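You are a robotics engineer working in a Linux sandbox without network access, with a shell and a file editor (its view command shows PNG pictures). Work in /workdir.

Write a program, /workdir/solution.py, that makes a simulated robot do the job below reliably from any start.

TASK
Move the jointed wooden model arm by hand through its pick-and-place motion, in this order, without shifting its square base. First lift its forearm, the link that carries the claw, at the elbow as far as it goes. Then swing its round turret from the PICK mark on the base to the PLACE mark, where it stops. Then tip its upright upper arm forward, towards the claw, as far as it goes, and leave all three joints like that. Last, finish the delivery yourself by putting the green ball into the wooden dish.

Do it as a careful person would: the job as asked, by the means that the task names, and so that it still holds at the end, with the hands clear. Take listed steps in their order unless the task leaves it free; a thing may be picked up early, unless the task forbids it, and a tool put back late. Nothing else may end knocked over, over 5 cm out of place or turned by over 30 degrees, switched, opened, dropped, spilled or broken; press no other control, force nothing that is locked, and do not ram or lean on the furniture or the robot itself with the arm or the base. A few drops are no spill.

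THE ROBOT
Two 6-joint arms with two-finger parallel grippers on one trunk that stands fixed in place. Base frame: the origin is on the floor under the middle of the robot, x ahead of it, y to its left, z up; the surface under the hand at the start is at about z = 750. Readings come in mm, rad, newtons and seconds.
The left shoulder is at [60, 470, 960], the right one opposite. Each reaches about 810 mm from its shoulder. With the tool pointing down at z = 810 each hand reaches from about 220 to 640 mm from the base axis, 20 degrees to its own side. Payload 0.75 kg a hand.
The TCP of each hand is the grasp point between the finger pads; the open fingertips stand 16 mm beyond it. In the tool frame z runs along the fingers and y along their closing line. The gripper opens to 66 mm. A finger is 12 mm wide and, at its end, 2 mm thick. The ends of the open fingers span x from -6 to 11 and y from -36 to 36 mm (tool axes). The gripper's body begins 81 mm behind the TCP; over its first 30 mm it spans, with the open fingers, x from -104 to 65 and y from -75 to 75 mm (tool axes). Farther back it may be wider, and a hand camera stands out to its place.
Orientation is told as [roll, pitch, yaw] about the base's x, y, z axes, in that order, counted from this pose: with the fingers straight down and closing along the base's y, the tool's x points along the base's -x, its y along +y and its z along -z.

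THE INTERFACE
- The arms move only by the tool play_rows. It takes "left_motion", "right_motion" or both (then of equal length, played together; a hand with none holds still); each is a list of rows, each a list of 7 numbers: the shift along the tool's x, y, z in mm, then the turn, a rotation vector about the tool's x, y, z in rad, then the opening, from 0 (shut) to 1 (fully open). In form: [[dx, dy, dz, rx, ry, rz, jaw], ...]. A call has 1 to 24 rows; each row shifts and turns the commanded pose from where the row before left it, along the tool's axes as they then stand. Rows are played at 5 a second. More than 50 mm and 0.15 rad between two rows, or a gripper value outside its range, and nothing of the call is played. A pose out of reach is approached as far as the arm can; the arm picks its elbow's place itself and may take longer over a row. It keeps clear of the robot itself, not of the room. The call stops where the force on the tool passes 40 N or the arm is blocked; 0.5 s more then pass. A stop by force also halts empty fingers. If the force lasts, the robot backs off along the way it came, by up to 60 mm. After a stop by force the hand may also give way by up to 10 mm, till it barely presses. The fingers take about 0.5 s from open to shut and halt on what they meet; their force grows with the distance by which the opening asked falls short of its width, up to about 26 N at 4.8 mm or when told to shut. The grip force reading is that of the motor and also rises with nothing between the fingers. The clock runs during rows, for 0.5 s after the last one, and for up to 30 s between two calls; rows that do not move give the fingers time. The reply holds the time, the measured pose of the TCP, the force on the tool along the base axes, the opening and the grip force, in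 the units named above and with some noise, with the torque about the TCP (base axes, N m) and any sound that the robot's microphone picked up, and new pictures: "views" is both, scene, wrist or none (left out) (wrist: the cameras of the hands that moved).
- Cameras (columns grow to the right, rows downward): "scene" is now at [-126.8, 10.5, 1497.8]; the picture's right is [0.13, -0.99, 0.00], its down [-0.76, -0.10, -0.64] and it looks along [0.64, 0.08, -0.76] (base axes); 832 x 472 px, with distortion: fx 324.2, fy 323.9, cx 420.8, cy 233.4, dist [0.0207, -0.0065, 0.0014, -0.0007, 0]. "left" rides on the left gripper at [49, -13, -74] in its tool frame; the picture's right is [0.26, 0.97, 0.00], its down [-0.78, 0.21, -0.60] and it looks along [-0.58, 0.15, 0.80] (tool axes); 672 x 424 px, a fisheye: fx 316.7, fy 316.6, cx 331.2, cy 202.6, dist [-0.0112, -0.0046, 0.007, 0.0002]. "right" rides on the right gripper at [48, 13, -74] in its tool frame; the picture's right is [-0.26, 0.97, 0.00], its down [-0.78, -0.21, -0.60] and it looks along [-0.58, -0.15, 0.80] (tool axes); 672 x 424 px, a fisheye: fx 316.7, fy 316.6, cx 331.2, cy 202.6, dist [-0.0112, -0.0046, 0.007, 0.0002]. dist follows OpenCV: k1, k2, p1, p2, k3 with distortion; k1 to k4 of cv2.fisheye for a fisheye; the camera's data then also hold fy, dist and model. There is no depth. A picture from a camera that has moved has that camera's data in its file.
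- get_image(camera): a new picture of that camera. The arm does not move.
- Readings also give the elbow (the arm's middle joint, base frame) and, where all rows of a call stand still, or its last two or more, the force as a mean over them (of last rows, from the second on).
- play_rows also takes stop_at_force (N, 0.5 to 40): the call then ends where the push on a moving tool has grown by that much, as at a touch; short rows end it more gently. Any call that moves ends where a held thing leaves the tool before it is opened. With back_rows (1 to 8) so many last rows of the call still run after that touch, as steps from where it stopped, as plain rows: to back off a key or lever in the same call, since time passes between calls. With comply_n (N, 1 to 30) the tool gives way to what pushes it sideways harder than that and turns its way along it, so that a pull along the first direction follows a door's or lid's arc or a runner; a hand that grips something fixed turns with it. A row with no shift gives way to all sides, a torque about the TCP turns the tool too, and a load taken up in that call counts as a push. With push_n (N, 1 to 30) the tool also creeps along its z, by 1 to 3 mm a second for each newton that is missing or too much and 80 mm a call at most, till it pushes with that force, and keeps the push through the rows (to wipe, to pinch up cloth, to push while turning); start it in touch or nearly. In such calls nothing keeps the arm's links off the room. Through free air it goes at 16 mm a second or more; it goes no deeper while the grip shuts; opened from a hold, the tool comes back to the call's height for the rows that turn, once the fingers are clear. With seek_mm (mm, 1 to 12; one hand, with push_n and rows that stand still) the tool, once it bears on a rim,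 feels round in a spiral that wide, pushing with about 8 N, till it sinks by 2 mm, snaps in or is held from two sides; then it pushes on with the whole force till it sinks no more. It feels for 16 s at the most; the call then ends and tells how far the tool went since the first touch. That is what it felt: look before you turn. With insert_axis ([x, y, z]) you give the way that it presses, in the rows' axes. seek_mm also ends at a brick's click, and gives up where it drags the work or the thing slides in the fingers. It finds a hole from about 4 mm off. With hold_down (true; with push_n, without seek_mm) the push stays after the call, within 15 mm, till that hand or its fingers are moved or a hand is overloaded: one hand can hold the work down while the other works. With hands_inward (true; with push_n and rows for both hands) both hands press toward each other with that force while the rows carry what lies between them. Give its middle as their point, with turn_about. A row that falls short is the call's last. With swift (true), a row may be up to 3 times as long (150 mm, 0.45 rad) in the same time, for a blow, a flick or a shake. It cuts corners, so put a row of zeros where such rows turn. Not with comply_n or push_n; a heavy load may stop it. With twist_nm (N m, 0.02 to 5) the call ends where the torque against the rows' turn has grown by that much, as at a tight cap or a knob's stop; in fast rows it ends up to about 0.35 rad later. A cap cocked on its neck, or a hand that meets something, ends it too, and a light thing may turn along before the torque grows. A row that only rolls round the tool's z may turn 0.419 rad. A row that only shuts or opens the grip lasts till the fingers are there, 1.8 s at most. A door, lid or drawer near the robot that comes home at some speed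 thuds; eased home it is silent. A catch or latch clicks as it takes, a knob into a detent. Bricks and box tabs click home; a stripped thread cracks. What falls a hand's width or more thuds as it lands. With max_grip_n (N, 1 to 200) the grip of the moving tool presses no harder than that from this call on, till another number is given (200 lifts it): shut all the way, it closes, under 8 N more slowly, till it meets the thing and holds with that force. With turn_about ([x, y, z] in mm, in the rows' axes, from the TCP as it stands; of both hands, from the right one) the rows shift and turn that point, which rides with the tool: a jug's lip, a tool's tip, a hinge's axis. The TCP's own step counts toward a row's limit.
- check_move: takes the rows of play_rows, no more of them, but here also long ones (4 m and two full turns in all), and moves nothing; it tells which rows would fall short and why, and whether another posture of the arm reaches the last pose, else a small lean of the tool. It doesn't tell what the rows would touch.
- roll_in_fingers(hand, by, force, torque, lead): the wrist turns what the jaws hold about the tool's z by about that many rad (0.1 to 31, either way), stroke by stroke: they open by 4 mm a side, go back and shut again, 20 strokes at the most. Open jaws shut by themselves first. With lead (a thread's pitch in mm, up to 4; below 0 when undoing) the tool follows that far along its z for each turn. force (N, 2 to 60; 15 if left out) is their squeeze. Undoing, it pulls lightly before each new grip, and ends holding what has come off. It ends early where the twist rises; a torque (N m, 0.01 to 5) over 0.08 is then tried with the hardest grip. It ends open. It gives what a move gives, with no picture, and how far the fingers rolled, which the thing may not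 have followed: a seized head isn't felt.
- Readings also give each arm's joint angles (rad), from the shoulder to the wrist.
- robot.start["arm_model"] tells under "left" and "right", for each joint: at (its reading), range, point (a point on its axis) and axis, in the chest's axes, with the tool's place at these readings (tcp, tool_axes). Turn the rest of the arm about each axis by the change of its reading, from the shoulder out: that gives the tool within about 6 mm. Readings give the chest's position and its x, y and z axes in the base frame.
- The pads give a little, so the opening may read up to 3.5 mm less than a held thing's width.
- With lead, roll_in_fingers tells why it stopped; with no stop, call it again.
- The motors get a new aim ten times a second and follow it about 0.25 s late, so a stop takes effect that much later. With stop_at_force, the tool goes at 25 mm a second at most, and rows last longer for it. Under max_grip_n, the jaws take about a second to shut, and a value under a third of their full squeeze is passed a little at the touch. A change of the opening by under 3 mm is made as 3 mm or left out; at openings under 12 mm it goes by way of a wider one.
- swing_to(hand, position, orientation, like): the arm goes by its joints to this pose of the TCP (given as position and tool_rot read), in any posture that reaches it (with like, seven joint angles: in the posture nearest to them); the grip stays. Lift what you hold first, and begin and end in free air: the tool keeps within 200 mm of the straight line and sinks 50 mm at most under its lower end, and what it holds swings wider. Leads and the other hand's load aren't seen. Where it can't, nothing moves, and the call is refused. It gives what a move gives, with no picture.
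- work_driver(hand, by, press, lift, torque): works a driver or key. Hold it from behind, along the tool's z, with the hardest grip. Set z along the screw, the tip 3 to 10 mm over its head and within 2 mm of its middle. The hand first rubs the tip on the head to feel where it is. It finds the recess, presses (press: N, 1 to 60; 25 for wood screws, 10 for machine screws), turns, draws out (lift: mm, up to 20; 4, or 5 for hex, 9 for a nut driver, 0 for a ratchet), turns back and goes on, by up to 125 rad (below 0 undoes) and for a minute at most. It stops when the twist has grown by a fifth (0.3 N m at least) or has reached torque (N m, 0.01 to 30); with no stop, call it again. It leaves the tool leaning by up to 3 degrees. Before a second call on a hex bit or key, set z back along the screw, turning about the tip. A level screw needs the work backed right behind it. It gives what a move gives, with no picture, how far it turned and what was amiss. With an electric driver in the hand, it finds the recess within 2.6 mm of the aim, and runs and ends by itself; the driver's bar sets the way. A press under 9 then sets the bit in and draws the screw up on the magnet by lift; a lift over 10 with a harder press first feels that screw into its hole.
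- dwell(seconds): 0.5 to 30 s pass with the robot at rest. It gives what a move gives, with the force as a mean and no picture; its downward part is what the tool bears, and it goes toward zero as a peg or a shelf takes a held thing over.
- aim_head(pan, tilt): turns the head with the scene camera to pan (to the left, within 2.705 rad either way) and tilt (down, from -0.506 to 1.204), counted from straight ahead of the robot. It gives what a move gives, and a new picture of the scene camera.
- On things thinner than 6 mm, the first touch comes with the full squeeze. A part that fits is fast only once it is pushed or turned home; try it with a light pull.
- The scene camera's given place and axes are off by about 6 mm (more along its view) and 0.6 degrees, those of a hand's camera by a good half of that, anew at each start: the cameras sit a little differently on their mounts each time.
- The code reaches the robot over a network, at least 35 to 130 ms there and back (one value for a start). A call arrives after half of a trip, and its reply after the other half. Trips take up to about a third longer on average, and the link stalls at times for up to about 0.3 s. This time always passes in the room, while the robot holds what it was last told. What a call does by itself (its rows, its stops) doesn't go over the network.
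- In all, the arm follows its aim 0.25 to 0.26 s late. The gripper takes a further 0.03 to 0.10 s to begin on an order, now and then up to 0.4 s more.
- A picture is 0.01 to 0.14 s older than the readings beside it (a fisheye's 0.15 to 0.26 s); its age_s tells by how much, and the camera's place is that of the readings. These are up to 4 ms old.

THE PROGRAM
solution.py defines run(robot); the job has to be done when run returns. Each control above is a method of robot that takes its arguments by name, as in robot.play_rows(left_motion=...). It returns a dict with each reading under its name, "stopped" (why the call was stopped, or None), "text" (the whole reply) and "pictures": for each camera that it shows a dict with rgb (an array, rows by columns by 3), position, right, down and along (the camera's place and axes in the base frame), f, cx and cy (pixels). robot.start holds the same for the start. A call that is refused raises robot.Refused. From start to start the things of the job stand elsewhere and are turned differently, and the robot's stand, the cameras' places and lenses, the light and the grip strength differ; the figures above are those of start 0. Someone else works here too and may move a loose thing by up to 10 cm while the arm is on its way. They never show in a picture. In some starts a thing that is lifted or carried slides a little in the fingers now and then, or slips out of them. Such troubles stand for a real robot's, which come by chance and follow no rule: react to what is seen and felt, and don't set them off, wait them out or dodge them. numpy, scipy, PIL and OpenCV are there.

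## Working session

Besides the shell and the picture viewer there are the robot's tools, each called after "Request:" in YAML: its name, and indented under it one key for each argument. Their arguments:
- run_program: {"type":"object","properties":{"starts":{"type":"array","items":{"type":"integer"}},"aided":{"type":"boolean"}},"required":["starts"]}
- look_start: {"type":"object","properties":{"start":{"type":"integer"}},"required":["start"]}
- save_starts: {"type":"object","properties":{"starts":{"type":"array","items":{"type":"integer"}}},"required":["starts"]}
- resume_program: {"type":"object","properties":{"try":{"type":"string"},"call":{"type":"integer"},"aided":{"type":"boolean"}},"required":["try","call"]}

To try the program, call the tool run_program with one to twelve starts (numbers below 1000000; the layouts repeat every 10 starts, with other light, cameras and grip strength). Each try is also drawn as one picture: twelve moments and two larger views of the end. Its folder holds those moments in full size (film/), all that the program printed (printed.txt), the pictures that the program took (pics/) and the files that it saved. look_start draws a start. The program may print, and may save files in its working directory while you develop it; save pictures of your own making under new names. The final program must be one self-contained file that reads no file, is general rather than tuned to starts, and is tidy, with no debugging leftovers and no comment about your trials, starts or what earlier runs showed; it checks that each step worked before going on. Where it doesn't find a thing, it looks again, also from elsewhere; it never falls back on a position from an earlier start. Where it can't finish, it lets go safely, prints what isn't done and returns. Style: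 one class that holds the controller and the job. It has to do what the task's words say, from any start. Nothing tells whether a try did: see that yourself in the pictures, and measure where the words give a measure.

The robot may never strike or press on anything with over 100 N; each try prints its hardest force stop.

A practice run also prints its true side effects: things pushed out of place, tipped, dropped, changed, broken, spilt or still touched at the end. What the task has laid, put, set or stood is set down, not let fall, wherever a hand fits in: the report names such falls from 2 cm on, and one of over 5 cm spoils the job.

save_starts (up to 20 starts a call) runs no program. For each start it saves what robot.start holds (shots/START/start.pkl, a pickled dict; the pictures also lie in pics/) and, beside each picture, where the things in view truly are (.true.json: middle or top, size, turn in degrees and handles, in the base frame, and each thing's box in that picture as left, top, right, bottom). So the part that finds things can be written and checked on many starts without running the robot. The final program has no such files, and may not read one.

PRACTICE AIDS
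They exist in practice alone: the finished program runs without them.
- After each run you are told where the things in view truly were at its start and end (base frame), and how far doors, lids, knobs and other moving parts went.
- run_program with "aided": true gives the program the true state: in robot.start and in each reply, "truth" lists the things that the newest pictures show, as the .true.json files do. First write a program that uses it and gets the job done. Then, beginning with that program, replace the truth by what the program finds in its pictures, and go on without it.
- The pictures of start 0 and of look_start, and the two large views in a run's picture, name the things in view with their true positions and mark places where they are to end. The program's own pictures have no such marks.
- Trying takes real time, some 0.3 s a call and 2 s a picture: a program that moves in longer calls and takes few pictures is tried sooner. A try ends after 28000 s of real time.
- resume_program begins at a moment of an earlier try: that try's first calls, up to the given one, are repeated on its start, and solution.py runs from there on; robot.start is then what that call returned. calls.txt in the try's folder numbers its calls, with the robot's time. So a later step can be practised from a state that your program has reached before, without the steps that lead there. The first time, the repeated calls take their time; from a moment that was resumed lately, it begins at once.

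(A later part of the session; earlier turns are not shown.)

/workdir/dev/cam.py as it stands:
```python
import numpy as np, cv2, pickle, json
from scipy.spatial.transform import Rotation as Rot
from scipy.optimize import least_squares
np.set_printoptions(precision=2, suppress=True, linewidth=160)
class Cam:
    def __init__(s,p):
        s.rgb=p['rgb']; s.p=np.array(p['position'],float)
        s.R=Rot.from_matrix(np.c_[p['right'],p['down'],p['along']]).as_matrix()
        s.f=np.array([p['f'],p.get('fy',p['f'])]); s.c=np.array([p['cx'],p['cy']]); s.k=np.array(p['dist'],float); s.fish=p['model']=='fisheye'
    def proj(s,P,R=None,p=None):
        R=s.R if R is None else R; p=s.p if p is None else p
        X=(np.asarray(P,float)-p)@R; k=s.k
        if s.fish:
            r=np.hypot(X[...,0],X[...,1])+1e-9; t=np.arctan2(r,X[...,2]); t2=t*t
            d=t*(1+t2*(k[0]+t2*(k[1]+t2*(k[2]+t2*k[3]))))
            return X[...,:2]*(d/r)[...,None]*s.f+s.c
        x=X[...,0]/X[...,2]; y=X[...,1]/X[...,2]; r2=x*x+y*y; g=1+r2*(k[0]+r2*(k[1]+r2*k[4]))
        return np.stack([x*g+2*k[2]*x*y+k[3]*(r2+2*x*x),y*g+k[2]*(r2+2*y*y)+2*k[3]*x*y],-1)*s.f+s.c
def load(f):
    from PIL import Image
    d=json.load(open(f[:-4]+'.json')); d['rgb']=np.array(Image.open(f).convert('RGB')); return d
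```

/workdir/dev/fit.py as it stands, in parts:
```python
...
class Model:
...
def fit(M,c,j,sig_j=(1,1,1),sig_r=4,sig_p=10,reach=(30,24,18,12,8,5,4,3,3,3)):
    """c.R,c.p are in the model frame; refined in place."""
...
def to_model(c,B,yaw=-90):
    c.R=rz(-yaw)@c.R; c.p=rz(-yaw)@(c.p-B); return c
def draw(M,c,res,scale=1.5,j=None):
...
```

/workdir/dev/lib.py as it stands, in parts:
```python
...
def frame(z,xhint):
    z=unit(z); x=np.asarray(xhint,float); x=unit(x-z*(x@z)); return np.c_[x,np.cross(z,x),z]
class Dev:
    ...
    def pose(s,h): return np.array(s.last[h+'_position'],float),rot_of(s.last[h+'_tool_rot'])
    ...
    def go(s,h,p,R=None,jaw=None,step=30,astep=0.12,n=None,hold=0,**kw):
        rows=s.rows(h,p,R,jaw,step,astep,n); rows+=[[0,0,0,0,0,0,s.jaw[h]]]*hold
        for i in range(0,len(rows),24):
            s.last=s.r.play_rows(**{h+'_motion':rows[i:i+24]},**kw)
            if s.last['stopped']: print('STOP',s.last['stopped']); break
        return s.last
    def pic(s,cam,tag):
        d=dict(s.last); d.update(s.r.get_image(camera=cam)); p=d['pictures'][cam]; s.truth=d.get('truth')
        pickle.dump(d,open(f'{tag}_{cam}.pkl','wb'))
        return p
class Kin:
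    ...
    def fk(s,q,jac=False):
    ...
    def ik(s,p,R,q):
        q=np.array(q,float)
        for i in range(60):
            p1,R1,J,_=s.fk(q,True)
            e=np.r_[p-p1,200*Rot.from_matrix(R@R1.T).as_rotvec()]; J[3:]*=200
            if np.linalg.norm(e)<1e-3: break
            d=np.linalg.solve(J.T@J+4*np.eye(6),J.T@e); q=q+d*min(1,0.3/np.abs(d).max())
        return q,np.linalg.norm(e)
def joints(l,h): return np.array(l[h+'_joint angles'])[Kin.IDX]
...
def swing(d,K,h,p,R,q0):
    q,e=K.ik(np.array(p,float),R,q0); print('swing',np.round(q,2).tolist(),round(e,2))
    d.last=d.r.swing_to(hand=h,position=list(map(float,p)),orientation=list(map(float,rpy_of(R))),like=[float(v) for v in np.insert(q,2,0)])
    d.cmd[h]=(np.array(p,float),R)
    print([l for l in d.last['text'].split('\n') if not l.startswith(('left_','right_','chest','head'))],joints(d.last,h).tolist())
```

```bash
cd /workdir; cat dev/fit.py; cat dev/g3.py; cat shots/0/pics/*scene*.true.json | head -150
```

```text
import numpy as np, cv2
from scipy.spatial.transform import Rotation as Rot
from scipy.ndimage import map_coordinates
from cam import Cam, load
def ry(a): return Rot.from_euler('y',a,degrees=True).as_matrix()
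def rz(a): return Rot.from_euler('z',a,degrees=True).as_matrix()
def rounded(corners,r,n=16):
    a=np.arange(n)*2*np.pi/n
    P=(np.array(corners,float)[:,None]+r*np.c_[np.cos(a),np.sin(a)]).reshape(-1,2)
    return P[cv2.convexHull(P.astype(np.float32),returnPoints=False).ravel()]
DIM=dict(z0=3,z1=24,ur=11,uy=11,fr=9,fy=4.5,cr=16,cy=18)
def parts(D=DIM):
    def claw(u,v): return [(140.5+a*0.643+b*0.766,-7.5-a*0.766+b*0.643) for a in u for b in v]
    return [(0,2,rounded([(-92,-92),(92,-92),(92,92),(-92,92)],8),D['z0'],D['z1']),
     (1,2,rounded([(0,0)],45,24),25,31),
     (1,2,rounded([(-34,0)],6,12),31,81),
     (1,1,np.r_[rounded([(0,80)],D['cr']),[(-D['cr'],31),(D['cr'],31)]],-D['cy'],D['cy']),
     (2,1,rounded([(0,0),(0,110)],D['ur']),-D['uy'],D['uy']),
     (3,1,rounded([(0,0),(135,0)],D['fr']),-D['fy'],D['fy']),
     (3,1,np.array(claw((-35,65),(-4,18))),-24,24)]
class Model:
    def __init__(s,P=None,step=4,skip=(6,)):
        s.solids=[];S=[]
        for k,(link,ax,poly,lo,hi) in enumerate(P or parts()):
            poly=poly[cv2.convexHull(poly.astype(np.float32),returnPoints=False).ravel()]
            up=lambda v,h:np.insert(np.asarray(v,float),ax,h,axis=-1)
            d=np.roll(poly,-1,0)-poly; L=np.linalg.norm(d,axis=1); t=d/L[:,None]; n=np.c_[t[:,1],-t[:,0]]
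            n*=np.sign(((poly-poly.mean(0))*n).sum(1))[:,None]; e=np.eye(3)[ax]
            s.solids.append((link,np.r_[up(n,0),[e,-e]],np.r_[(n*poly).sum(1),hi,-lo]))
            if k in skip: continue
            for i in range(len(poly)):
                m=max(1,int(L[i]/step))
                for u in (np.arange(m)+.5)/m:
                    for h,sg in((lo,-1),(hi,1)): S.append((link,k,up(poly[i]+u*d[i],h),up(t[i],0),up(n[i],0),sg*e))
                m=max(1,int((hi-lo)/step))
                for u in (np.arange(m)+.5)/m: S.append((link,k,up(poly[i],lo+u*(hi-lo)),e,up(n[i],0),up(n[i-1],0)))
        s.link,s.part,s.P,s.T,s.N1,s.N2=[np.array(x) for x in zip(*S)]
    @staticmethod
    def frames(j):
        turret,lean,lift=j
        R1=rz(-turret); R2=R1@ry(lean); t2=np.array([0,0,80.])
        return np.array([np.eye(3),R1,R2,R2@ry(10-lift)]),np.array([0*t2,0*t2,t2,t2+110*R2[:,2]])
    def place(s,j,idx=slice(None)):
        R,t=s.frames(j); l=s.link[idx]
        return np.einsum('nij,nj->ni',R[l],s.P[idx])+t[l]
    def hits(s,j,eye,Q,far):
        R,t=s.frames(j); out=np.zeros(len(Q),bool)
        for link,N,d in s.solids:
            N=N@R[link].T; room=d-N@(eye-t[link]); rate=(Q-eye)@N.T; u=room/np.where(rate==0,1e-9,rate)
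            a=np.where(rate<0,u,0).max(1); b=np.where(rate>=0,u,far).min(1)
            out|=(a<np.minimum(b,far))
        return out
    def outline(s,j,c):
        R,t=s.frames(j); R=R[s.link]; P=s.place(j); V=P-c.p
        T,N1,N2=[np.einsum('nij,nj->ni',R,x) for x in(s.T,s.N1,s.N2)]
        k=np.flatnonzero((V*N1).sum(1)*(V*N2).sum(1)<0)
        out=np.cross(V[k],T[k]); out/=np.linalg.norm(out,axis=1)[:,None]
        out*=np.sign((out*(N1+N2)[k]).sum(1))[:,None]*np.linalg.norm(V[k],axis=1)[:,None]/c.f[0]
        ok=~(s.hits(j,c.p,P[k]+0.7*out,99)|s.hits(j,c.p,P[k]+3*out,99))&(V[k]@c.R[:,2]>0.3*np.linalg.norm(V[k],axis=1))
        k=k[ok]; uv=c.proj(P[k]); d=c.proj(P[k]+0.1*T[k])-uv; n=np.c_[d[:,1],-d[:,0]]/np.linalg.norm(d,axis=1)[:,None]
        n*=np.sign(((c.proj(P[k]+out[ok])-uv)*n).sum(1))[:,None]
        H,W=c.rgb.shape[:2]; ok=(uv>4).all(1)&(uv<(W-5,H-5)).all(1)
        return k[ok],uv[ok],n[ok]
def prep(c):
    c.im=cv2.GaussianBlur(c.rgb.astype(np.float32),(0,0),0.7)
    c.wood=np.clip((c.im[...,0]-c.im[...,2])/(c.im.sum(2)+30),0.03,0.22)
def sample(im,uv):
    return cv2.remap(im,uv[...,0].astype(np.float32),uv[...,1].astype(np.float32),cv2.INTER_LINEAR,borderMode=cv2.BORDER_REPLICATE)
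def edges(c,uv,n,reach):
    o=np.arange(-reach-4,reach+4.1,0.5); pts=uv[:,None]+o[:,None]*n[:,None]
    w=sample(c.wood,pts); im=sample(c.im,pts)
    step=w[:,:-8]-w[:,8:]; g=np.linalg.norm(im[:,5:-3]-im[:,3:-5],axis=2); o=o[4:-4]
    sc=step*(1-0.4*np.abs(o)/(reach+2)); sc[:,:4]=sc[:,-4:]=-1
    i=sc.argmax(1); r=np.arange(len(i)); ok=step[r,i]>0.06
    near=np.abs(np.arange(len(o))-i[:,None])<=3
    i=(g*near).argmax(1); a,b,d=g[r,i-1],g[r,i],g[r,i+1]
    off=o[i]+0.5*np.clip(0.5*(a-d)/np.minimum(a-2*b+d,-1e-6),-1,1)
    return off,ok
def fit(M,c,j,sig_j=(1,1,1),sig_r=4,sig_p=10,reach=(30,24,18,12,8,5,4,3,3,3)):
    """c.R,c.p are in the model frame; refined in place."""
    prep(c); R0,p0,j0=c.R,c.p,np.array(j,float); x=np.zeros(9); sig=np.r_[[sig_r]*3,[sig_p]*3,sig_j]
    def pose(x): return Rot.from_rotvec(np.radians(x[:3])).as_matrix()@R0,p0+x[3:6]
    for r in reach:
        c.R,c.p=pose(x); k,uv,n=M.outline(j0+x[6:],c)
        if len(k)<10: return None
        off,ok=edges(c,uv,n,r); tot=len(k); k,n,tgt=k[ok],n[ok],(uv+off[:,None]*n)[ok]
        f=lambda x:((c.proj(M.place(j0+x[6:],k),*pose(x))-tgt)*n).sum(1)
        for it in range(4):
            e=f(x); J=np.array([f(x+0.01*v)-e for v in np.eye(9)]).T/0.01
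            s=max(0.6,r/6); w=1/(1+(e/s)**2)**(1 if r>4 else 2)/(2.5*s)**2
            H=J.T@(J*w[:,None])+np.diag(1/sig**2)
            x=x-np.linalg.solve(H,J.T@(w*e)+x/sig**2)
    c.R,c.p=pose(x); e=f(x)
    return dict(j=j0+x[6:],x=x,sd=np.sqrt(np.diag(np.linalg.inv(H))),good=(np.abs(e)<1.2).sum(),tot=tot,rms=np.sqrt(np.mean(e[np.abs(e)<1.2]**2)),k=k,n=n,tgt=tgt,e=e)
def to_model(c,B,yaw=-90):
    c.R=rz(-yaw)@c.R; c.p=rz(-yaw)@(c.p-B); return c
def draw(M,c,res,scale=1.5,j=None):
    im=cv2.resize(c.rgb,None,fx=scale,fy=scale,interpolation=cv2.INTER_CUBIC)
    k,uv,n=M.outline(res['j'] if j is None else j,c)
    for u in uv: cv2.circle(im,tuple(np.round((u+.5)*scale-.5).astype(int)),1,(255,0,0),-1)
    if res:
      for u,e in zip(res['tgt'],res['e']):
        if abs(e)<1.2: cv2.circle(im,tuple(np.round((u+.5)*scale-.5).astype(int)),1,(0,255,0),-1)
    return im
import sys,glob,time; sys.path.insert(0,'dev')
from fit import *
from PIL import Image
M=Model(); ims=[]
for f in sorted(glob.glob('runs/002_start4/pics/0*_left.png')):
    c=to_model(Cam(load(f)),np.array([540,160,750.])); t=time.time()
    r=fit(M,c,(0,5,21.9),sig_j=(.01,.01,.01))
    print(f[-12:],r['x'][:6],r['sd'][:6],r['good'],r['tot'],round(r['rms'],2),round(time.time()-t,2))
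    ims.append(draw(M,c,r,1.2))
Image.fromarray(np.r_[np.concatenate([ims[3],ims[4]],1),np.concatenate([ims[7],ims[10]],1)]).save('view/a.png')
{"time_s": 0.0, "things": [{"name": "wooden forearm", "centre": [593.0, 46.0, 946.0], "handles": [[590.0, 79.0, 948.0]], "moves": "turns", "axis": [-1.0, 0.0, 0.0], "pivot": [590.0, 150.0, 939.0], "now": 21.9, "shut_open": [0.0, 50.0], "box": [402, 154, 468, 173]}, {"name": "wooden turret", "centre": [590.0, 163.0, 791.0], "handles": [[590.0, 194.0, 806.0]], "moves": "turns", "axis": [0.0, 0.0, -1.0], "pivot": [590.0, 160.0, 777.0], "now": 0.0, "shut_open": [0.0, 90.0], "box": [390, 185, 418, 214]}, {"name": "wooden upper arm", "centre": [590.0, 155.0, 884.0], "handles": [[590.0, 154.0, 895.0]], "moves": "turns", "axis": [-1.0, 0.0, 0.0], "pivot": [590.0, 160.0, 830.0], "now": 25.0, "shut_open": [0.0, 25.0], "box": [399, 156, 410, 192]}, {"name": "green ball", "centre": [577.0, -131.0, 766.0], "size": [33.0, 33.0, 33.0], "yaw": 47.0, "tilt": 0, "foot_top_z": [750.0, 783.0], "box": [491, 213, 503, 223]}, {"name": "wooden dish", "top": [436.0, -261.0, 754.0], "size": [56.0, 56.0], "yaw": 152.0}, {"name": "upper wing nut", "centre": [573.0, 150.0, 939.0], "handles": [[570.0, 150.0, 939.0]], "moves": "turns", "axis": [1.0, 0.0, 0.0], "pivot": [577.0, 150.0, 939.0], "now": -0.0, "shut_open": [0.0, -180.0]}, {"name": "blue claw tab", "centre": [575.0, 2.0, 952.0], "handles": [[595.0, 33.0, 981.0]], "moves": "turns", "axis": [0.0, 0.68, -0.73], "pivot": [570.0, 0.0, 949.0], "now": -6.0, "shut_open": [-6.0, 16.0], "box": [446, 147, 466, 177]}, {"name": "lamp shade", "centre": [576.0, -254.0, 1127.0], "handles": [[567.0, -233.0, 1155.0]], "moves": "turns", "axis": [-0.93, -0.37, 0.0], "pivot": [561.0, -217.0, 1177.0], "now": -0.0, "shut_open":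 [0.0, -35.0], "box": [566, 82, 623, 130]}, {"name": "lower wing nut", "centre": [567.0, 160.0, 830.0], "handles": [[564.0, 160.0, 830.0]], "moves": "turns", "axis": [1.0, 0.0, 0.0], "pivot": [571.0, 160.0, 830.0], "now": 0.0, "shut_open": [0.0, -180.0]}, {"name": "wooden dish", "centre": [436.0, -261.0, 765.0], "size": [104.0, 104.0, 29.0], "yaw": 152.0, "tilt": 0, "foot_top_z": [750.0, 779.0], "box": [528, 242, 567, 276]}, {"name": "green ball seat", "centre": [550.0, -80.0, 752.0], "size": [23.0, 23.0, 4.0], "yaw": -90.0, "tilt": 0, "foot_top_z": [750.0, 754.0], "box": [475, 222, 483, 229]}]}
```

View /workdir/start0/pics/000_scene.png

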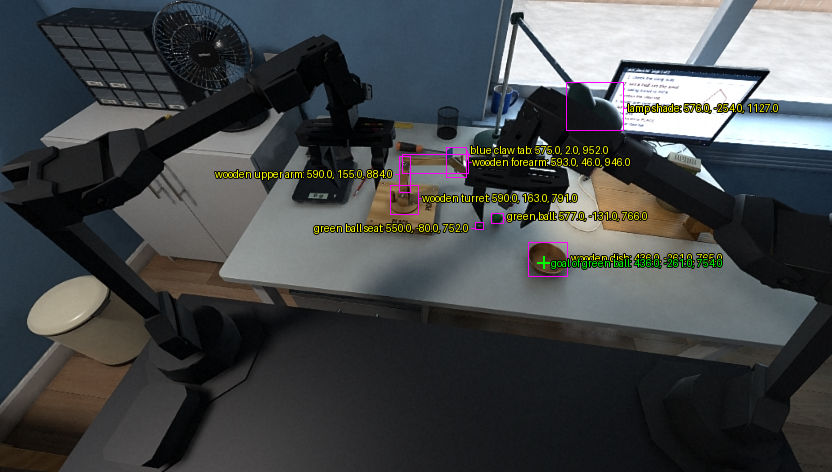

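```bash
cd /workdir; python dev/g3.py; cat dev/e6.py; cat dev/e5.py; ls runs/007_start4 runs/007_start4/pics; nproc; free -g
```

```text
000_left.png [-2.92  2.24 -2.86 -5.58  4.15  9.18] [0.21 0.21 0.3  2.47 1.82 1.25] 189 292 0.23 0.07
006_left.png [-3.07  1.83 -2.98 -5.54  2.03  8.43] [0.18 0.16 0.24 1.44 1.32 0.74] 182 278 0.3 0.07
008_left.png [-4.61  3.58 -3.01 -9.28  1.87 -2.22] [0.13 0.15 0.18 1.19 0.85 0.52] 245 268 0.28 0.07
011_left.png [-2.28  1.21 -2.92 -4.04  6.35 15.56] [0.12 0.12 0.16 0.85 0.72 0.41] 244 284 0.29 0.07
013_left.png [ -4.24   3.7   -3.18 -12.18   1.25  -2.32] [0.15 0.19 0.21 1.31 0.94 0.5 ] 215 286 0.39 0.07
015_left.png [-3.25  1.75 -2.82 -3.7   2.92  8.58] [0.24 0.13 0.2  0.93 1.12 0.87] 185 294 0.35 0.06
018_left.png [-2.9   1.86 -2.85 -3.94  2.16  7.38] [0.27 0.14 0.19 0.8  0.68 1.31] 154 231 0.33 0.06
020_left.png [-2.78  2.98 -2.2  -4.6   2.61  7.52] [0.16 0.09 0.14 0.59 0.57 0.57] 247 308 0.36 0.07
022_left.png [-3.2   1.84 -2.8  -4.37  3.28  8.63] [0.2  0.17 0.23 1.43 1.36 0.76] 186 285 0.27 0.07
025_left.png [-3.34  0.72 -2.94 -4.58  3.42  7.22] [0.13 0.35 0.19 2.21 1.33 1.77] 249 279 0.29 0.07
027_left.png [-3.08  0.74 -2.83 -3.97  2.02  7.45] [0.1  0.25 0.2  1.08 0.92 1.31] 215 266 0.29 0.07
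029_left.png [-3.11  0.67 -2.8  -4.62  2.17  6.91] [0.13 0.24 0.23 0.54 1.   1.27] 159 227 0.28 0.06
032_left.png [-3.27  0.62 -2.96 -4.83  2.39  6.2 ] [0.13 0.31 0.19 1.96 1.3  1.53] 249 279 0.32 0.07
034_left.png [ -4.44   2.85  -3.71 -11.75  -1.83  -8.63] [0.1  0.25 0.21 1.63 0.83 0.89] 156 174 0.29 0.06
def run(robot):
    d=Dev(robot); h='left'; K=Kin(robot.start,h)
    def rec(tag):
        l=d.last; q=joints(l,h); qc,e=K.ik(*d.cmd[h],q)
        print(tag,np.round((qc-q)*1000),d.pose(h)[0],l['stopped'] or '',tr(l))
    B=np.array([540,160,750.])
    R=frame((1,0,0),(0,0,1))
    d.go(h,d.cmd[h][0],jaw=0)
    swing(d,K,h,B+(-110,40,190),R,[1,0.5,1.8,-1.9,1.2,-0.7]); rec('pre')
    d.go(h,B+(5,40,170)); d.pic(h,'c'); rec('in')
    P=B+(5,0,80); f=np.array([0,-1,0])
    for a in np.arange(-20,36,2.0):
        a=np.radians(a); d.go(h,P+f*87*np.sin(a)+[0,0,87*np.cos(a)]); rec(f'b{np.degrees(a):.0f}')
    d.pic('scene','d'); d.pic(h,'d')
    d.go(h,d.cmd[h][0]-60*f); rec('back')
def run(robot):
    d=Dev(robot); h='left'; K=Kin(robot.start,h)
    def rec(tag):
        l=d.last; q=joints(l,h); qc,e=K.ik(*d.cmd[h],q)
        print(tag,np.round((qc-q)*1000),d.pose(h)[0],l['stopped'] or '',tr(l))
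    B=np.array([490,210,750.])
    d.go('right',(250,-250,1050))
    R=frame((0,-0.36,-1),(-1,0,0))
    d.go(h,B+(-60,-60,290),R,jaw=0); d.go(h,B+(35,-95,290),R); d.go(h,B+(35,-95,192),R); d.pic(h,'a'); rec('in')
    for a in np.arange(-18,36,2.0):
        a=np.radians(a); d.go(h,B+(-95*np.sin(a),-95*np.cos(a),192)); rec(f'a{np.degrees(a):.0f}')
    d.go(h,d.cmd[h][0]+(25,-15,0)); d.go(h,d.cmd[h][0]+(0,0,100)); rec('up'); d.pic('scene','b')
    R=frame((0.8,-0.3,-0.3),(0,0,1))
    d.go(h,B+(-60,60,290)); d.go(h,B+(-40,70,200),R); d.go(h,B+(10,45,165),R); d.pic(h,'c'); rec('in')
    T={t['name']:t for t in d.truth}; ax=np.array(T['wooden forearm']['axis']); f=np.cross([0,0,1],ax); P=np.array(T['wooden turret']['pivot'])+[0,0,53]
    for a in np.arange(-20,22,2.0):
        a=np.radians(a); d.go(h,P+f*85*np.sin(a)+[0,0,85*np.cos(a)]); rec(f'b{np.degrees(a):.0f}')
    d.pic('scene','d')
    d.go(h,d.cmd[h][0]-40*f); rec('back')
runs/007_start4:
c_left.pkl
calls.txt
d_left.pkl
d_scene.pkl
film
film.png
pics
printed.txt
solution.py

runs/007_start4/pics:
000_left.json
000_left.png
000_right.json
000_right.png
000_scene.json
000_scene.png
005_left.json
005_left.png
038_scene.json
038_scene.png
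039_left.json
039_left.png
2
               total        used        free      shared  buff/cache   available
Mem:               3           0           3           0           0           3
Swap:              0           0           0
```

View /workdir/view/a.png

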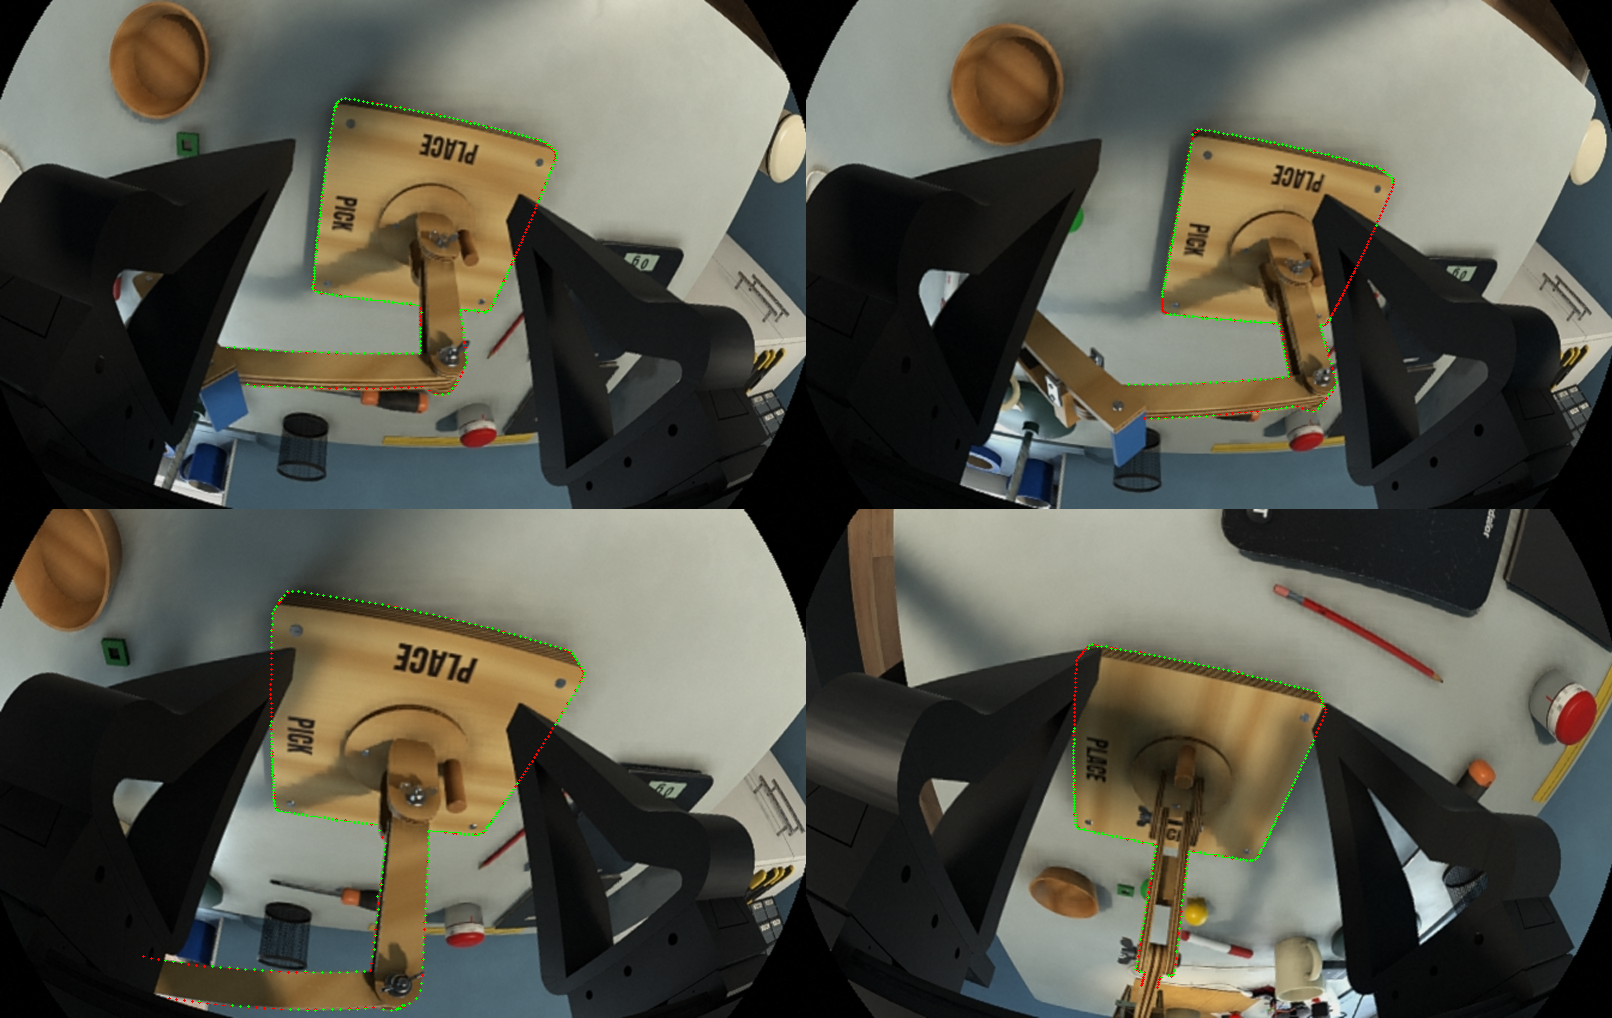

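```bash
cd /workdir; head -5 runs/007_start4/printed.txt; cat > dev/e7.py <<'EOF'
def run(robot):
    d=Dev(robot); h='left'; K=Kin(robot.start,h)
    B=np.array([590,110,750.])
    R=frame((1,0,0),(0,0,1))
    swing(d,K,h,B+(-70,-60,200),R,[1,0.5,1.8,-1.9,1.2,-0.7])
    qc,e=K.ik(*d.cmd[h],joints(d.last,h)); q0=qc.copy()
    def rec(tag):
        q=joints(d.last,h); print(tag,np.round((qc-q0)*1000),np.round((q-q0)*1000),np.round((qc-q)*1000),d.pose(h)[0],d.last['stopped'] or '')
    rec('s'); d.pic(h,'a'); d.last=robot.dwell(seconds=1); rec('dw'); d.pic(h,'b')
    sg=np.array([1,-1,-1,1,1,1])
    for k,(s,n) in enumerate(((1,12),(-1,18),(1,16))):
        for i in range(n):
            qc=qc+s*sg*0.005
            d.go(h,*K.fk(qc)); rec(f'{k}.{i}')
        d.pic(h,f'c{k}'); d.last=robot.dwell(seconds=3); rec('dw'); d.pic(h,f'd{k}')
    d.go(h,d.cmd[h][0]+(0,0,60)); d.pic(h,'e'); d.last=robot.dwell(seconds=1); d.pic(h,'f')
    d.go(h,d.cmd[h][0]+(0,0,-90)); d.pic(h,'g'); d.last=robot.dwell(seconds=1); d.pic(h,'h')
EOF
cat dev/lib.py dev/e7.py > solution.py
```

```text
swing [1.01, 0.44, 2.23, -2.08, 1.32, -0.41] 0.0
solution.py:88: UserWarning: Gimbal lock detected. Setting third angle to zero since it is not possible to uniquely determine all angles.
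  swing(d,K,h,B+(-110,40,190),R,[1,0.5,1.8,-1.9,1.2,-0.7]); rec('pre')
['time: 4.3'] [1.005, 0.442, 2.22, -2.075, 1.325, -0.412]
pre [ 3. -4.  6. -7. -2. -2.] [431.1 200.8 939.5]  [21.9, 0.0, 25.0, [540.0, 160.0, 777.0], [-1.0, 0.0, 0.0], [540.0, 150.0, 939.0], -90.0, 0]
```

Request:
run_program:
  starts: [1]
  aided: true

```text
start 1: the program ran to its end; ended at 60 s after 67 calls; force stops 0; side effects: none; picture: runs/008_start1/film.png
truly, at the start (base frame, mm): wooden forearm middle [593.0, -4.0, 946.0], turned to 21.9 degrees (shut 0.0, open 50.0); wooden turret middle [590.0, 113.0, 791.0], turned to 0.0 degrees (shut 0.0, open 90.0); wooden upper arm middle [590.0, 105.0, 884.0], turned to 25.0 degrees (shut 0.0, open 25.0); green ball middle [545.0, -239.0, 766.0], turned 172.0 degrees; wooden dish top [340.0, -179.0, 754.0], turned -176.0 degrees; upper wing nut middle [573.0, 100.0, 939.0], turned to -0.0 degrees (shut 0.0, open -180.0); blue claw tab middle [575.0, -47.0, 952.0], turned to -6.0 degrees (shut -6.0, open 16.0); wooden dish middle [340.0, -179.0, 765.0], turned -176.0 degrees; lower wing nut middle [567.0, 110.0, 830.0], turned to 0.0 degrees (shut 0.0, open -180.0); lamp shade middle [576.0, -304.0, 1127.0], turned to -0.0 degrees (shut 0.0, open -35.0); wooden arm middle [590.0, 110.0, 762.0], turned -90.0 degrees; green ball seat middle [550.0, -130.0, 752.0], turned -90.0 degrees
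truly, at the end (base frame, mm): wooden forearm middle [593.0, -4.0, 946.0], turned to 21.9 degrees (shut 0.0, open 50.0); wooden turret middle [590.0, 113.0, 791.0], turned to 0.0 degrees (shut 0.0, open 90.0); wooden upper arm middle [590.0, 105.0, 884.0], turned to 25.0 degrees (shut 0.0, open 25.0); green ball middle [545.0, -239.0, 766.0], turned 172.0 degrees; wooden dish top [340.0, -179.0, 754.0], turned -176.0 degrees; upper wing nut middle [573.0, 100.0, 939.0], turned to -0.0 degrees (shut 0.0, open -180.0); blue claw tab middle [575.0, -47.0, 952.0], turned to -6.0 degrees (shut -6.0, open 16.0); wooden arm middle [590.0, 110.0, 762.0], turned -90.0 degrees; green ball seat middle [550.0, -130.0, 752.0], turned -90.0 degrees; yellow ball middle [650.0, -130.0, 770.0], turned -90.0 degrees; yellow ball seat middle [650.0, -130.0, 752.0], turned -70.0 degrees; wooden dish middle [340.0, -179.0, 765.0], turned -176.0 degrees; pencil middle [710.0, 270.0, 754.0], turned -10.0 degrees; lamp shade middle [576.0, -304.0, 1127.0], turned to -0.0 degrees (shut 0.0, open -35.0); marker pen middle [710.0, -250.0, 759.0], turned -20.0 degrees; lamp arm middle [743.0, -209.0, 1189.0], turned to -0.0 degrees (shut 0.0, open 30.0)
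truly, parts that move: wooden forearm turns from 0 (shut) to 50 (open) degrees: 21.9 at the start, 21.9 to 21.9 on the way, 21.9 at the end; wooden turret turns from 0 (shut) to 90 (open) degrees: 0 at the start, 0 to 0 on the way, 0 at the end; wooden upper arm turns from 0 (shut) to 25 (open) degrees: 25 at the start, 25 to 25 on the way, 25 at the end; upper wing nut turns from 0 (shut) to -180 (open) degrees: -0 at the start, -0 to -0 on the way, -0 at the end; blue claw tab turns from -6 (shut) to 16 (open) degrees: -6 at the start, -6 to -6 on the way, -6 at the end; lower wing nut turns from 0 (shut) to -180 (open) degrees: 0 at the start, 0 to 0 on the way, 0 at the end; lamp shade turns from 0 (shut) to -35 (open) degrees: -0 at the start, -0 to -0 on the way, -0 at the end; kitchen scale tare button slides from 0 (shut) to 2 (open) mm: -0 at the start, -0 to -0 on the way, -0 at the end
11.  -3.   3.] [523.2  55.  931.4] 
1.15 [-20.  20.  20. -20. -20. -20.] [-18.  24.  21. -11. -22. -18.] [-2. -4. -1. -9.  2. -2.] [525.2  57.1 926.5] 
1.16 [-25.  25.  25. -25. -25. -25.] [-23.  34.  21. -16. -22. -21.] [-2. -9.  4. -9. -3. -4.] [526.8  59.2 921.3] 
1.17 [-30.  30.  30. -30. -30. -30.] [-26.  34.  32. -22. -29. -28.] [-4. -4. -2. -8. -1. -2.] [527.4  61.4 916.8] 
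dw [-30.  30.  30. -30. -30. -30.] [-28.  36.  34. -22. -31. -28.] [-2. -6. -4. -8.  1. -2.] [527.6  62.1 915.4] 
2.0 [-25.  25.  25. -25. -25. -25.] [-28.  36.  34. -22. -29. -26.] [  3. -11.  -9.  -3.   4.   1.] [527.6  62.3 915.4] 
2.1 [-20.  20.  20. -20. -20. -20.] [-25.  36.  34. -18. -28. -21.] [  5. -16. -14.  -2.   8.   1.] [526.2  61.3 914.9] 
2.2 [-15.  15.  15. -15. -15. -15.] [-19.  36.  30. -15. -24. -14.] [  4. -21. -15.   0.   9.  -1.] [524.1  59.2 916.2] 
2.3 [-10.  10.  10. -10. -10. -10.] [-14.  36.  28. -11. -22. -11.] [  4. -26. -18.   1.  12.   1.] [522.6  57.5 916.5] 
2.4 [-5.  5.  5. -5. -5. -5.] [ -9.  36.  18.  -2. -10.  -9.] [  4. -31. -13.  -3.   5.   4.] [521.3  55.7 920.8] 
2.5 [0. 0. 0. 0. 0. 0.] [-4. 36. 14.  3. -7. -4.] [  4. -36. -14.  -3.   7.   4.] [519.8  54.  921.9] 
2.6 [ 5. -5. -5.  5.  5.  5.] [ 2. 36.  7.  5. -2. -0.] [  3. -41. -12.   0.   7.   5.] [518.5  51.4 925. ] 
2.7 [ 10. -10. -10.  10.  10.  10.] [ 7. 36.  2.  8.  4. 10.] [  3. -46. -12.   2.   6.   0.] [517.   49.5 926.9] 
2.8 [ 15. -15. -15.  15.  15.  15.] [10. 34. -5. 19. 11. 12.] [  5. -49. -10.  -4.   4.   3.] [515.7  48.2 929.7] 
2.9 [ 20. -20. -20.  20.  20.  20.] [15. 27. -7. 22. 12. 21.] [  5. -47. -13.  -2.   8.  -1.] [513.6  46.5 934.5] 
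2.10 [ 25. -25. -25.  25.  25.  25.] [21. 20. -8. 26. 14. 24.] [  4. -45. -17.  -1.  11.   1.] [512.1  45.1 938.9] 
2.11 [ 30. -30. -30.  30.  30.  30.] [ 28.  19. -21.  34.  28.  26.] [  2. -49.  -9.  -4.   2.   4.] [510.4  42.7 944.6] 
2.12 [ 35. -35. -35.  35.  35.  35.] [ 31.  15. -24.  40.  30.  31.] [  4. -50. -11.  -5.   5.   4.] [508.9  40.7 948.1] 
2.13 [ 40. -40. -40.  40.  40.  40.] [ 36.   8. -26.  43.  33.  36.] [  4. -48. -14.  -3.   7.   4.] [506.8  39.6 952.2] 
2.14 [ 45. -45. -45.  45.  45.  45.] [ 40.   1. -29.  47.  35.  40.] [  5. -46. -16.  -2.  10.   5.] [505.3  37.8 957.1] 
2.15 [ 50. -50. -50.  50.  50.  50.] [ 47.  -6. -29.  50.  42.  50.] [  3. -44. -21.   0.   8.   0.] [502.8  36.5 962.1] 
dw [ 50. -50. -50.  50.  50.  50.] [ 47.  -9. -33.  50.  42.  50.] [  3. -41. -17.   0.   8.   0.] [502.6  36.  964.5]
```

```bash
cd /workdir; cat runs/008_start1/printed.txt | head -40; cat > dev/g4.py <<'EOF'
import sys,glob,time,pickle; sys.path.insert(0,'dev')
from fit import *
from PIL import Image
M=Model(); ims=[]
for f in 'a b c0 d0 c1 d1 c2 d2 e f g h'.split():
    d=pickle.load(open(f'runs/008_start1/{f}_left.pkl','rb'))
    c=to_model(Cam(d['pictures']['left']),np.array([590,110,750.])); t=time.time()
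    r=fit(M,c,(0,5,21.9),sig_j=(.01,.01,.01))
    print(f,r['x'][:6],r['sd'][:6],r['good'],r['tot'],round(r['rms'],2),d['pictures']['left']['age_s'],d['left_joint angles'])
    ims.append(draw(M,c,r,1.2))
Image.fromarray(np.r_[np.concatenate([ims[1],ims[3]],1),np.concatenate([ims[9],ims[11]],1)]).save('view/a.png')
EOF
python dev/g4.py
```

```text
swing [1.02, 0.79, 1.43, -1.93, 1.14, -0.85] 0.0
solution.py:84: UserWarning: Gimbal lock detected. Setting third angle to zero since it is not possible to uniquely determine all angles.
  swing(d,K,h,B+(-70,-60,200),R,[1,0.5,1.8,-1.9,1.2,-0.7])
['time: 2.9'] [1.014, 0.792, 1.431, -1.922, 1.141, -0.841]
s [0. 0. 0. 0. 0. 0.] [-2.  6.  2.  6.  5.  7.] [ 2. -6. -2. -6. -5. -7.] [520.9  52.8 945.2] 
dw [0. 0. 0. 0. 0. 0.] [-2.  6.  2.  5.  4.  3.] [ 2. -6. -2. -5. -4. -3.] [520.7  52.7 944.5] 
0.0 [ 5. -5. -5.  5.  5.  5.] [0. 6. 4. 5. 4. 3.] [  5. -11.  -9.   0.   1.   2.] [519.6  51.4 944.2] 
0.1 [ 10. -10. -10.  10.  10.  10.] [ 7.  8.  2. 15.  7.  8.] [  3. -18. -12.  -5.   3.   2.] [516.6  49.8 943.3] 
0.2 [ 15. -15. -15.  15.  15.  15.] [10.  8. -1. 15. 11. 15.] [  5. -23. -14.   0.   4.   0.] [515.9  48.2 945.2] 
0.3 [ 20. -20. -20.  20.  20.  20.] [15.  8. -7. 19. 14. 19.] [  5. -28. -13.   1.   6.   1.] [514.1  46.  946.9] 
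0.4 [ 25. -25. -25.  25.  25.  25.] [21.  8. -8. 22. 16. 24.] [  4. -33. -17.   3.   9.   1.] [512.4  44.2 947.7] 
0.5 [ 30. -30. -30.  30.  30.  30.] [ 28.   6. -15.  34.  21.  31.] [  2. -36. -15.  -4.   9.  -1.] [510.1  42.3 949.2] 
0.6 [ 35. -35. -35.  35.  35.  35.] [ 31.   6. -17.  34.  26.  38.] [  4. -41. -18.   1.   9.  -3.] [508.6  41.2 950. ] 
0.7 [ 40. -40. -40.  40.  40.  40.] [ 36.   6. -33.  47.  35.  38.] [  4. -46.  -7.  -7.   5.   2.] [507.1  38.9 954.9] 
0.8 [ 45. -45. -45.  45.  45.  45.] [ 42.   6. -34.  48.  39.  38.] [  3. -51. -11.  -3.   6.   7.] [505.5  37.6 956.9] 
0.9 [ 50. -50. -50.  50.  50.  50.] [ 47.  -2. -38.  52.  42.  49.] [  3. -48. -12.  -2.   8.   1.] [503.6  35.8 961.7] 
0.10 [ 55. -55. -55.  55.  55.  55.] [ 50.  -8. -41.  55.  46.  52.] [  5. -47. -14.   0.   9.   3.] [501.7  34.1 967. ] 
0.11 [ 60. -60. -60.  60.  60.  60.] [ 57.  -9. -50.  66.  58.  52.] [  3. -51. -10.  -6.   2.   8.] [499.4  32.9 970.7] 
dw [ 60. -60. -60.  60.  60.  60.] [ 59. -13. -52.  67.  58.  52.] [  1. -47.  -8.  -7.   2.   8.] [499.3  32.5 973.4] 
1.0 [ 55. -55. -55.  55.  55.  55.] [ 59. -13. -52.  64.  58.  54.] [ -4. -42.  -3.  -9.  -3.   1.] [499.4  32.3 973.8] 
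1.1 [ 50. -50. -50.  50.  50.  50.] [ 52. -15. -48.  55.  54.  54.] [ -2. -35.  -2.  -5.  -4.  -4.] [501.8  33.8 974. ] 
1.2 [ 45. -45. -45.  45.  45.  45.] [ 49. -15. -47.  54.  53.  50.] [ -4. -30.   2.  -9.  -8.  -5.] [502.8  34.7 973.3] 
1.3 [ 40. -40. -40.  40.  40.  40.] [ 43. -15. -41.  48.  46.  43.] [ -3. -25.   1.  -8.  -6.  -3.] [505.1  36.9 971.1] 
1.4 [ 35. -35. -35.  35.  35.  35.] [ 38. -15. -31.  45.  33.  38.] [ -3. -20.  -4. -10.   2.  -3.] [507.   38.4 967.6] 
1.5 [ 30. -30. -30.  30.  30.  30.] [ 35. -15. -29.  40.  33.  31.] [ -5. -15.  -1. -10.  -3.  -1.] [508.   39.7 967.4] 
1.6 [ 25. -25. -25.  25.  25.  25.] [ 28. -15. -21.  31.  25.  31.] [ -3. -10.  -4.  -6.   0.  -6.] [510.1  41.4 964.6] 
1.7 [ 20. -20. -20.  20.  20.  20.] [ 24. -13. -21.  29.  25.  24.] [-4. -7.  1. -9. -5. -4.] [511.9  43.1 963.8] 
1.8 [ 15. -15. -15.  15.  15.  15.] [ 17. -13. -10.  20.  12.  19.] [-2. -2. -5. -5.  3. -4.] [514.2  44.8 959.3] 
1.9 [ 10. -10. -10.  10.  10.  10.] [ 12.  -6. -10.  19.  12.  14.] [-2. -4.  0. -9. -2. -4.] [515.8  46.5 955.7] 
1.10 [ 5. -5. -5.  5.  5.  5.] [ 7. -1. -3. 12.  7.  8.] [-2. -4. -2. -7. -2. -3.] [517.3  48.  950.6] 
1.11 [0. 0. 0. 0. 0. 0.] [ 3.  5. -0.  8.  2.  2.] [-3. -5.  0. -8. -2. -2.] [518.4  49.6 946.3] 
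1.12 [-5.  5.  5. -5. -5. -5.] [-2. 10.  7. -1. -3. -0.] [-3. -5. -2. -4. -2. -5.] [520.1  51.6 941.2] 
1.13 [-10.  10.  10. -10. -10. -10.] [-7. 15.  9. -4. -9. -5.] [-3. -5.  1. -6. -1. -5.] [521.9  53.2 936.8] 
1.14 [-15.  15.  15. -15. -15. -15.] [-11.  22.  11.  -4. -12. -18.] [ -4.  -7.   4. -11.  -3.   3.] [523.2  55.  931.4] 
1.15 [-20.  20.  20. -20. -20. -20.] [-18.  24.  21. -11. -22. -18.] [-2. -4. -1. -9.  2. -2.] [525.2  57.1 926.5] 
1.16 [-25.  25.  25. -25. -25. -25.] [-23.  34.  21. -16. -22. -21.] [-2. -9.  4. -9. -3. -4.] [526.8  59.2 921.3] 
1.17 [-30.  30.  30. -30. -30. -30.] [-26.  34.  32. -22. -29. -28.] [-4. -4. -2. -8. -1. -2.] [527.4  61.4 916.8] 
dw [-30.  30.  30. -30. -30. -30.] [-28.  36.  34. -22. -31. -28.] [-2. -6. -4. -8.  1. -2.] [527.6  62.1 915.4] 
2.0 [-25.  25.  25. -25. -25. -25.] [-28.  36.  34. -22. -29. -26.] [  3. -11.  -9.  -3.   4.   1.] [527.6  62.3 915.4] 
2.1 [-20.  20.  20. -20. -20. -20.] [-25.  36.  34. -18. -28. -21.] [  5. -16. -14.  -2.   8.   1.] [526.2  61.3 914.9] 
a [-1.02 -2.35  1.41 -7.57  0.93  5.04] [0.16 0.14 0.22 0.76 0.79 0.38] 130 270 0.24 0.191 [1.014, 0.792, 0.0, 1.431, -1.922, 1.141, -0.841]
b [-0.91 -2.09  1.23 -7.07  0.45  5.08] [0.16 0.15 0.22 0.76 0.81 0.42] 133 270 0.34 0.177 [1.014, 0.792, 0.0, 1.431, -1.923, 1.14, -0.845]
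c0 [-1.03 -2.1   1.14 -7.78  1.33  3.73] [0.17 0.2  0.23 1.12 0.87 0.48] 133 300 0.28 0.185 [1.073, 0.777, 0.0, 1.379, -1.862, 1.194, -0.796]
d0 [-0.99 -2.18  1.19 -7.7   0.91  4.18] [0.17 0.2  0.22 1.11 0.87 0.48] 134 299 0.31 0.203 [1.075, 0.773, 0.0, 1.377, -1.861, 1.194, -0.796]
c1 [-0.9  -2.09  1.31 -6.73  0.95  5.64] [0.17 0.14 0.21 0.61 0.77 0.36] 127 270 0.38 0.184 [0.99, 0.82, 0.0, 1.461, -1.95, 1.107, -0.876]
d1 [-0.87 -2.03  1.35 -6.57  0.69  5.63] [0.17 0.13 0.22 0.62 0.73 0.35] 134 271 0.38 0.192 [0.988, 0.822, 0.0, 1.463, -1.95, 1.105, -0.876]
c2 [-1.09 -1.86  1.2  -7.53  1.46  3.63] [0.17 0.19 0.22 1.03 0.82 0.42] 140 300 0.32 0.196 [1.063, 0.78, 0.0, 1.4, -1.878, 1.178, -0.798]
d2 [-0.9  -2.15  1.19 -7.32  0.47  4.25] [0.16 0.18 0.21 1.01 0.82 0.42] 137 299 0.27 0.18 [1.063, 0.777, 0.0, 1.396, -1.878, 1.178, -0.798]
e [-1.05 -2.02  1.12 -7.01  1.47  1.76] [0.14 0.18 0.23 1.24 0.88 0.47] 163 269 0.23 0.203 [1.065, 0.684, 0.0, 1.354, -1.82, 1.147, -0.939]
f [-1.09 -2.12  1.15 -7.04  1.58  4.14] [0.15 0.19 0.23 1.29 0.91 0.48] 164 267 0.22 0.206 [1.065, 0.682, 0.0, 1.353, -1.819, 1.145, -0.941]
g [-1.01 -2.27  1.2  -7.72  0.98  6.62] [0.17 0.18 0.21 1.01 0.86 0.42] 132 298 0.27 0.182 [1.065, 0.794, 0.0, 1.388, -1.89, 1.196, -0.74]
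h [-0.96 -2.18  1.16 -7.64  0.74  4.28] [0.17 0.18 0.22 1.   0.86 0.43] 134 301 0.3 0.186 [1.065, 0.796, 0.0, 1.389, -1.892, 1.197, -0.738]
```

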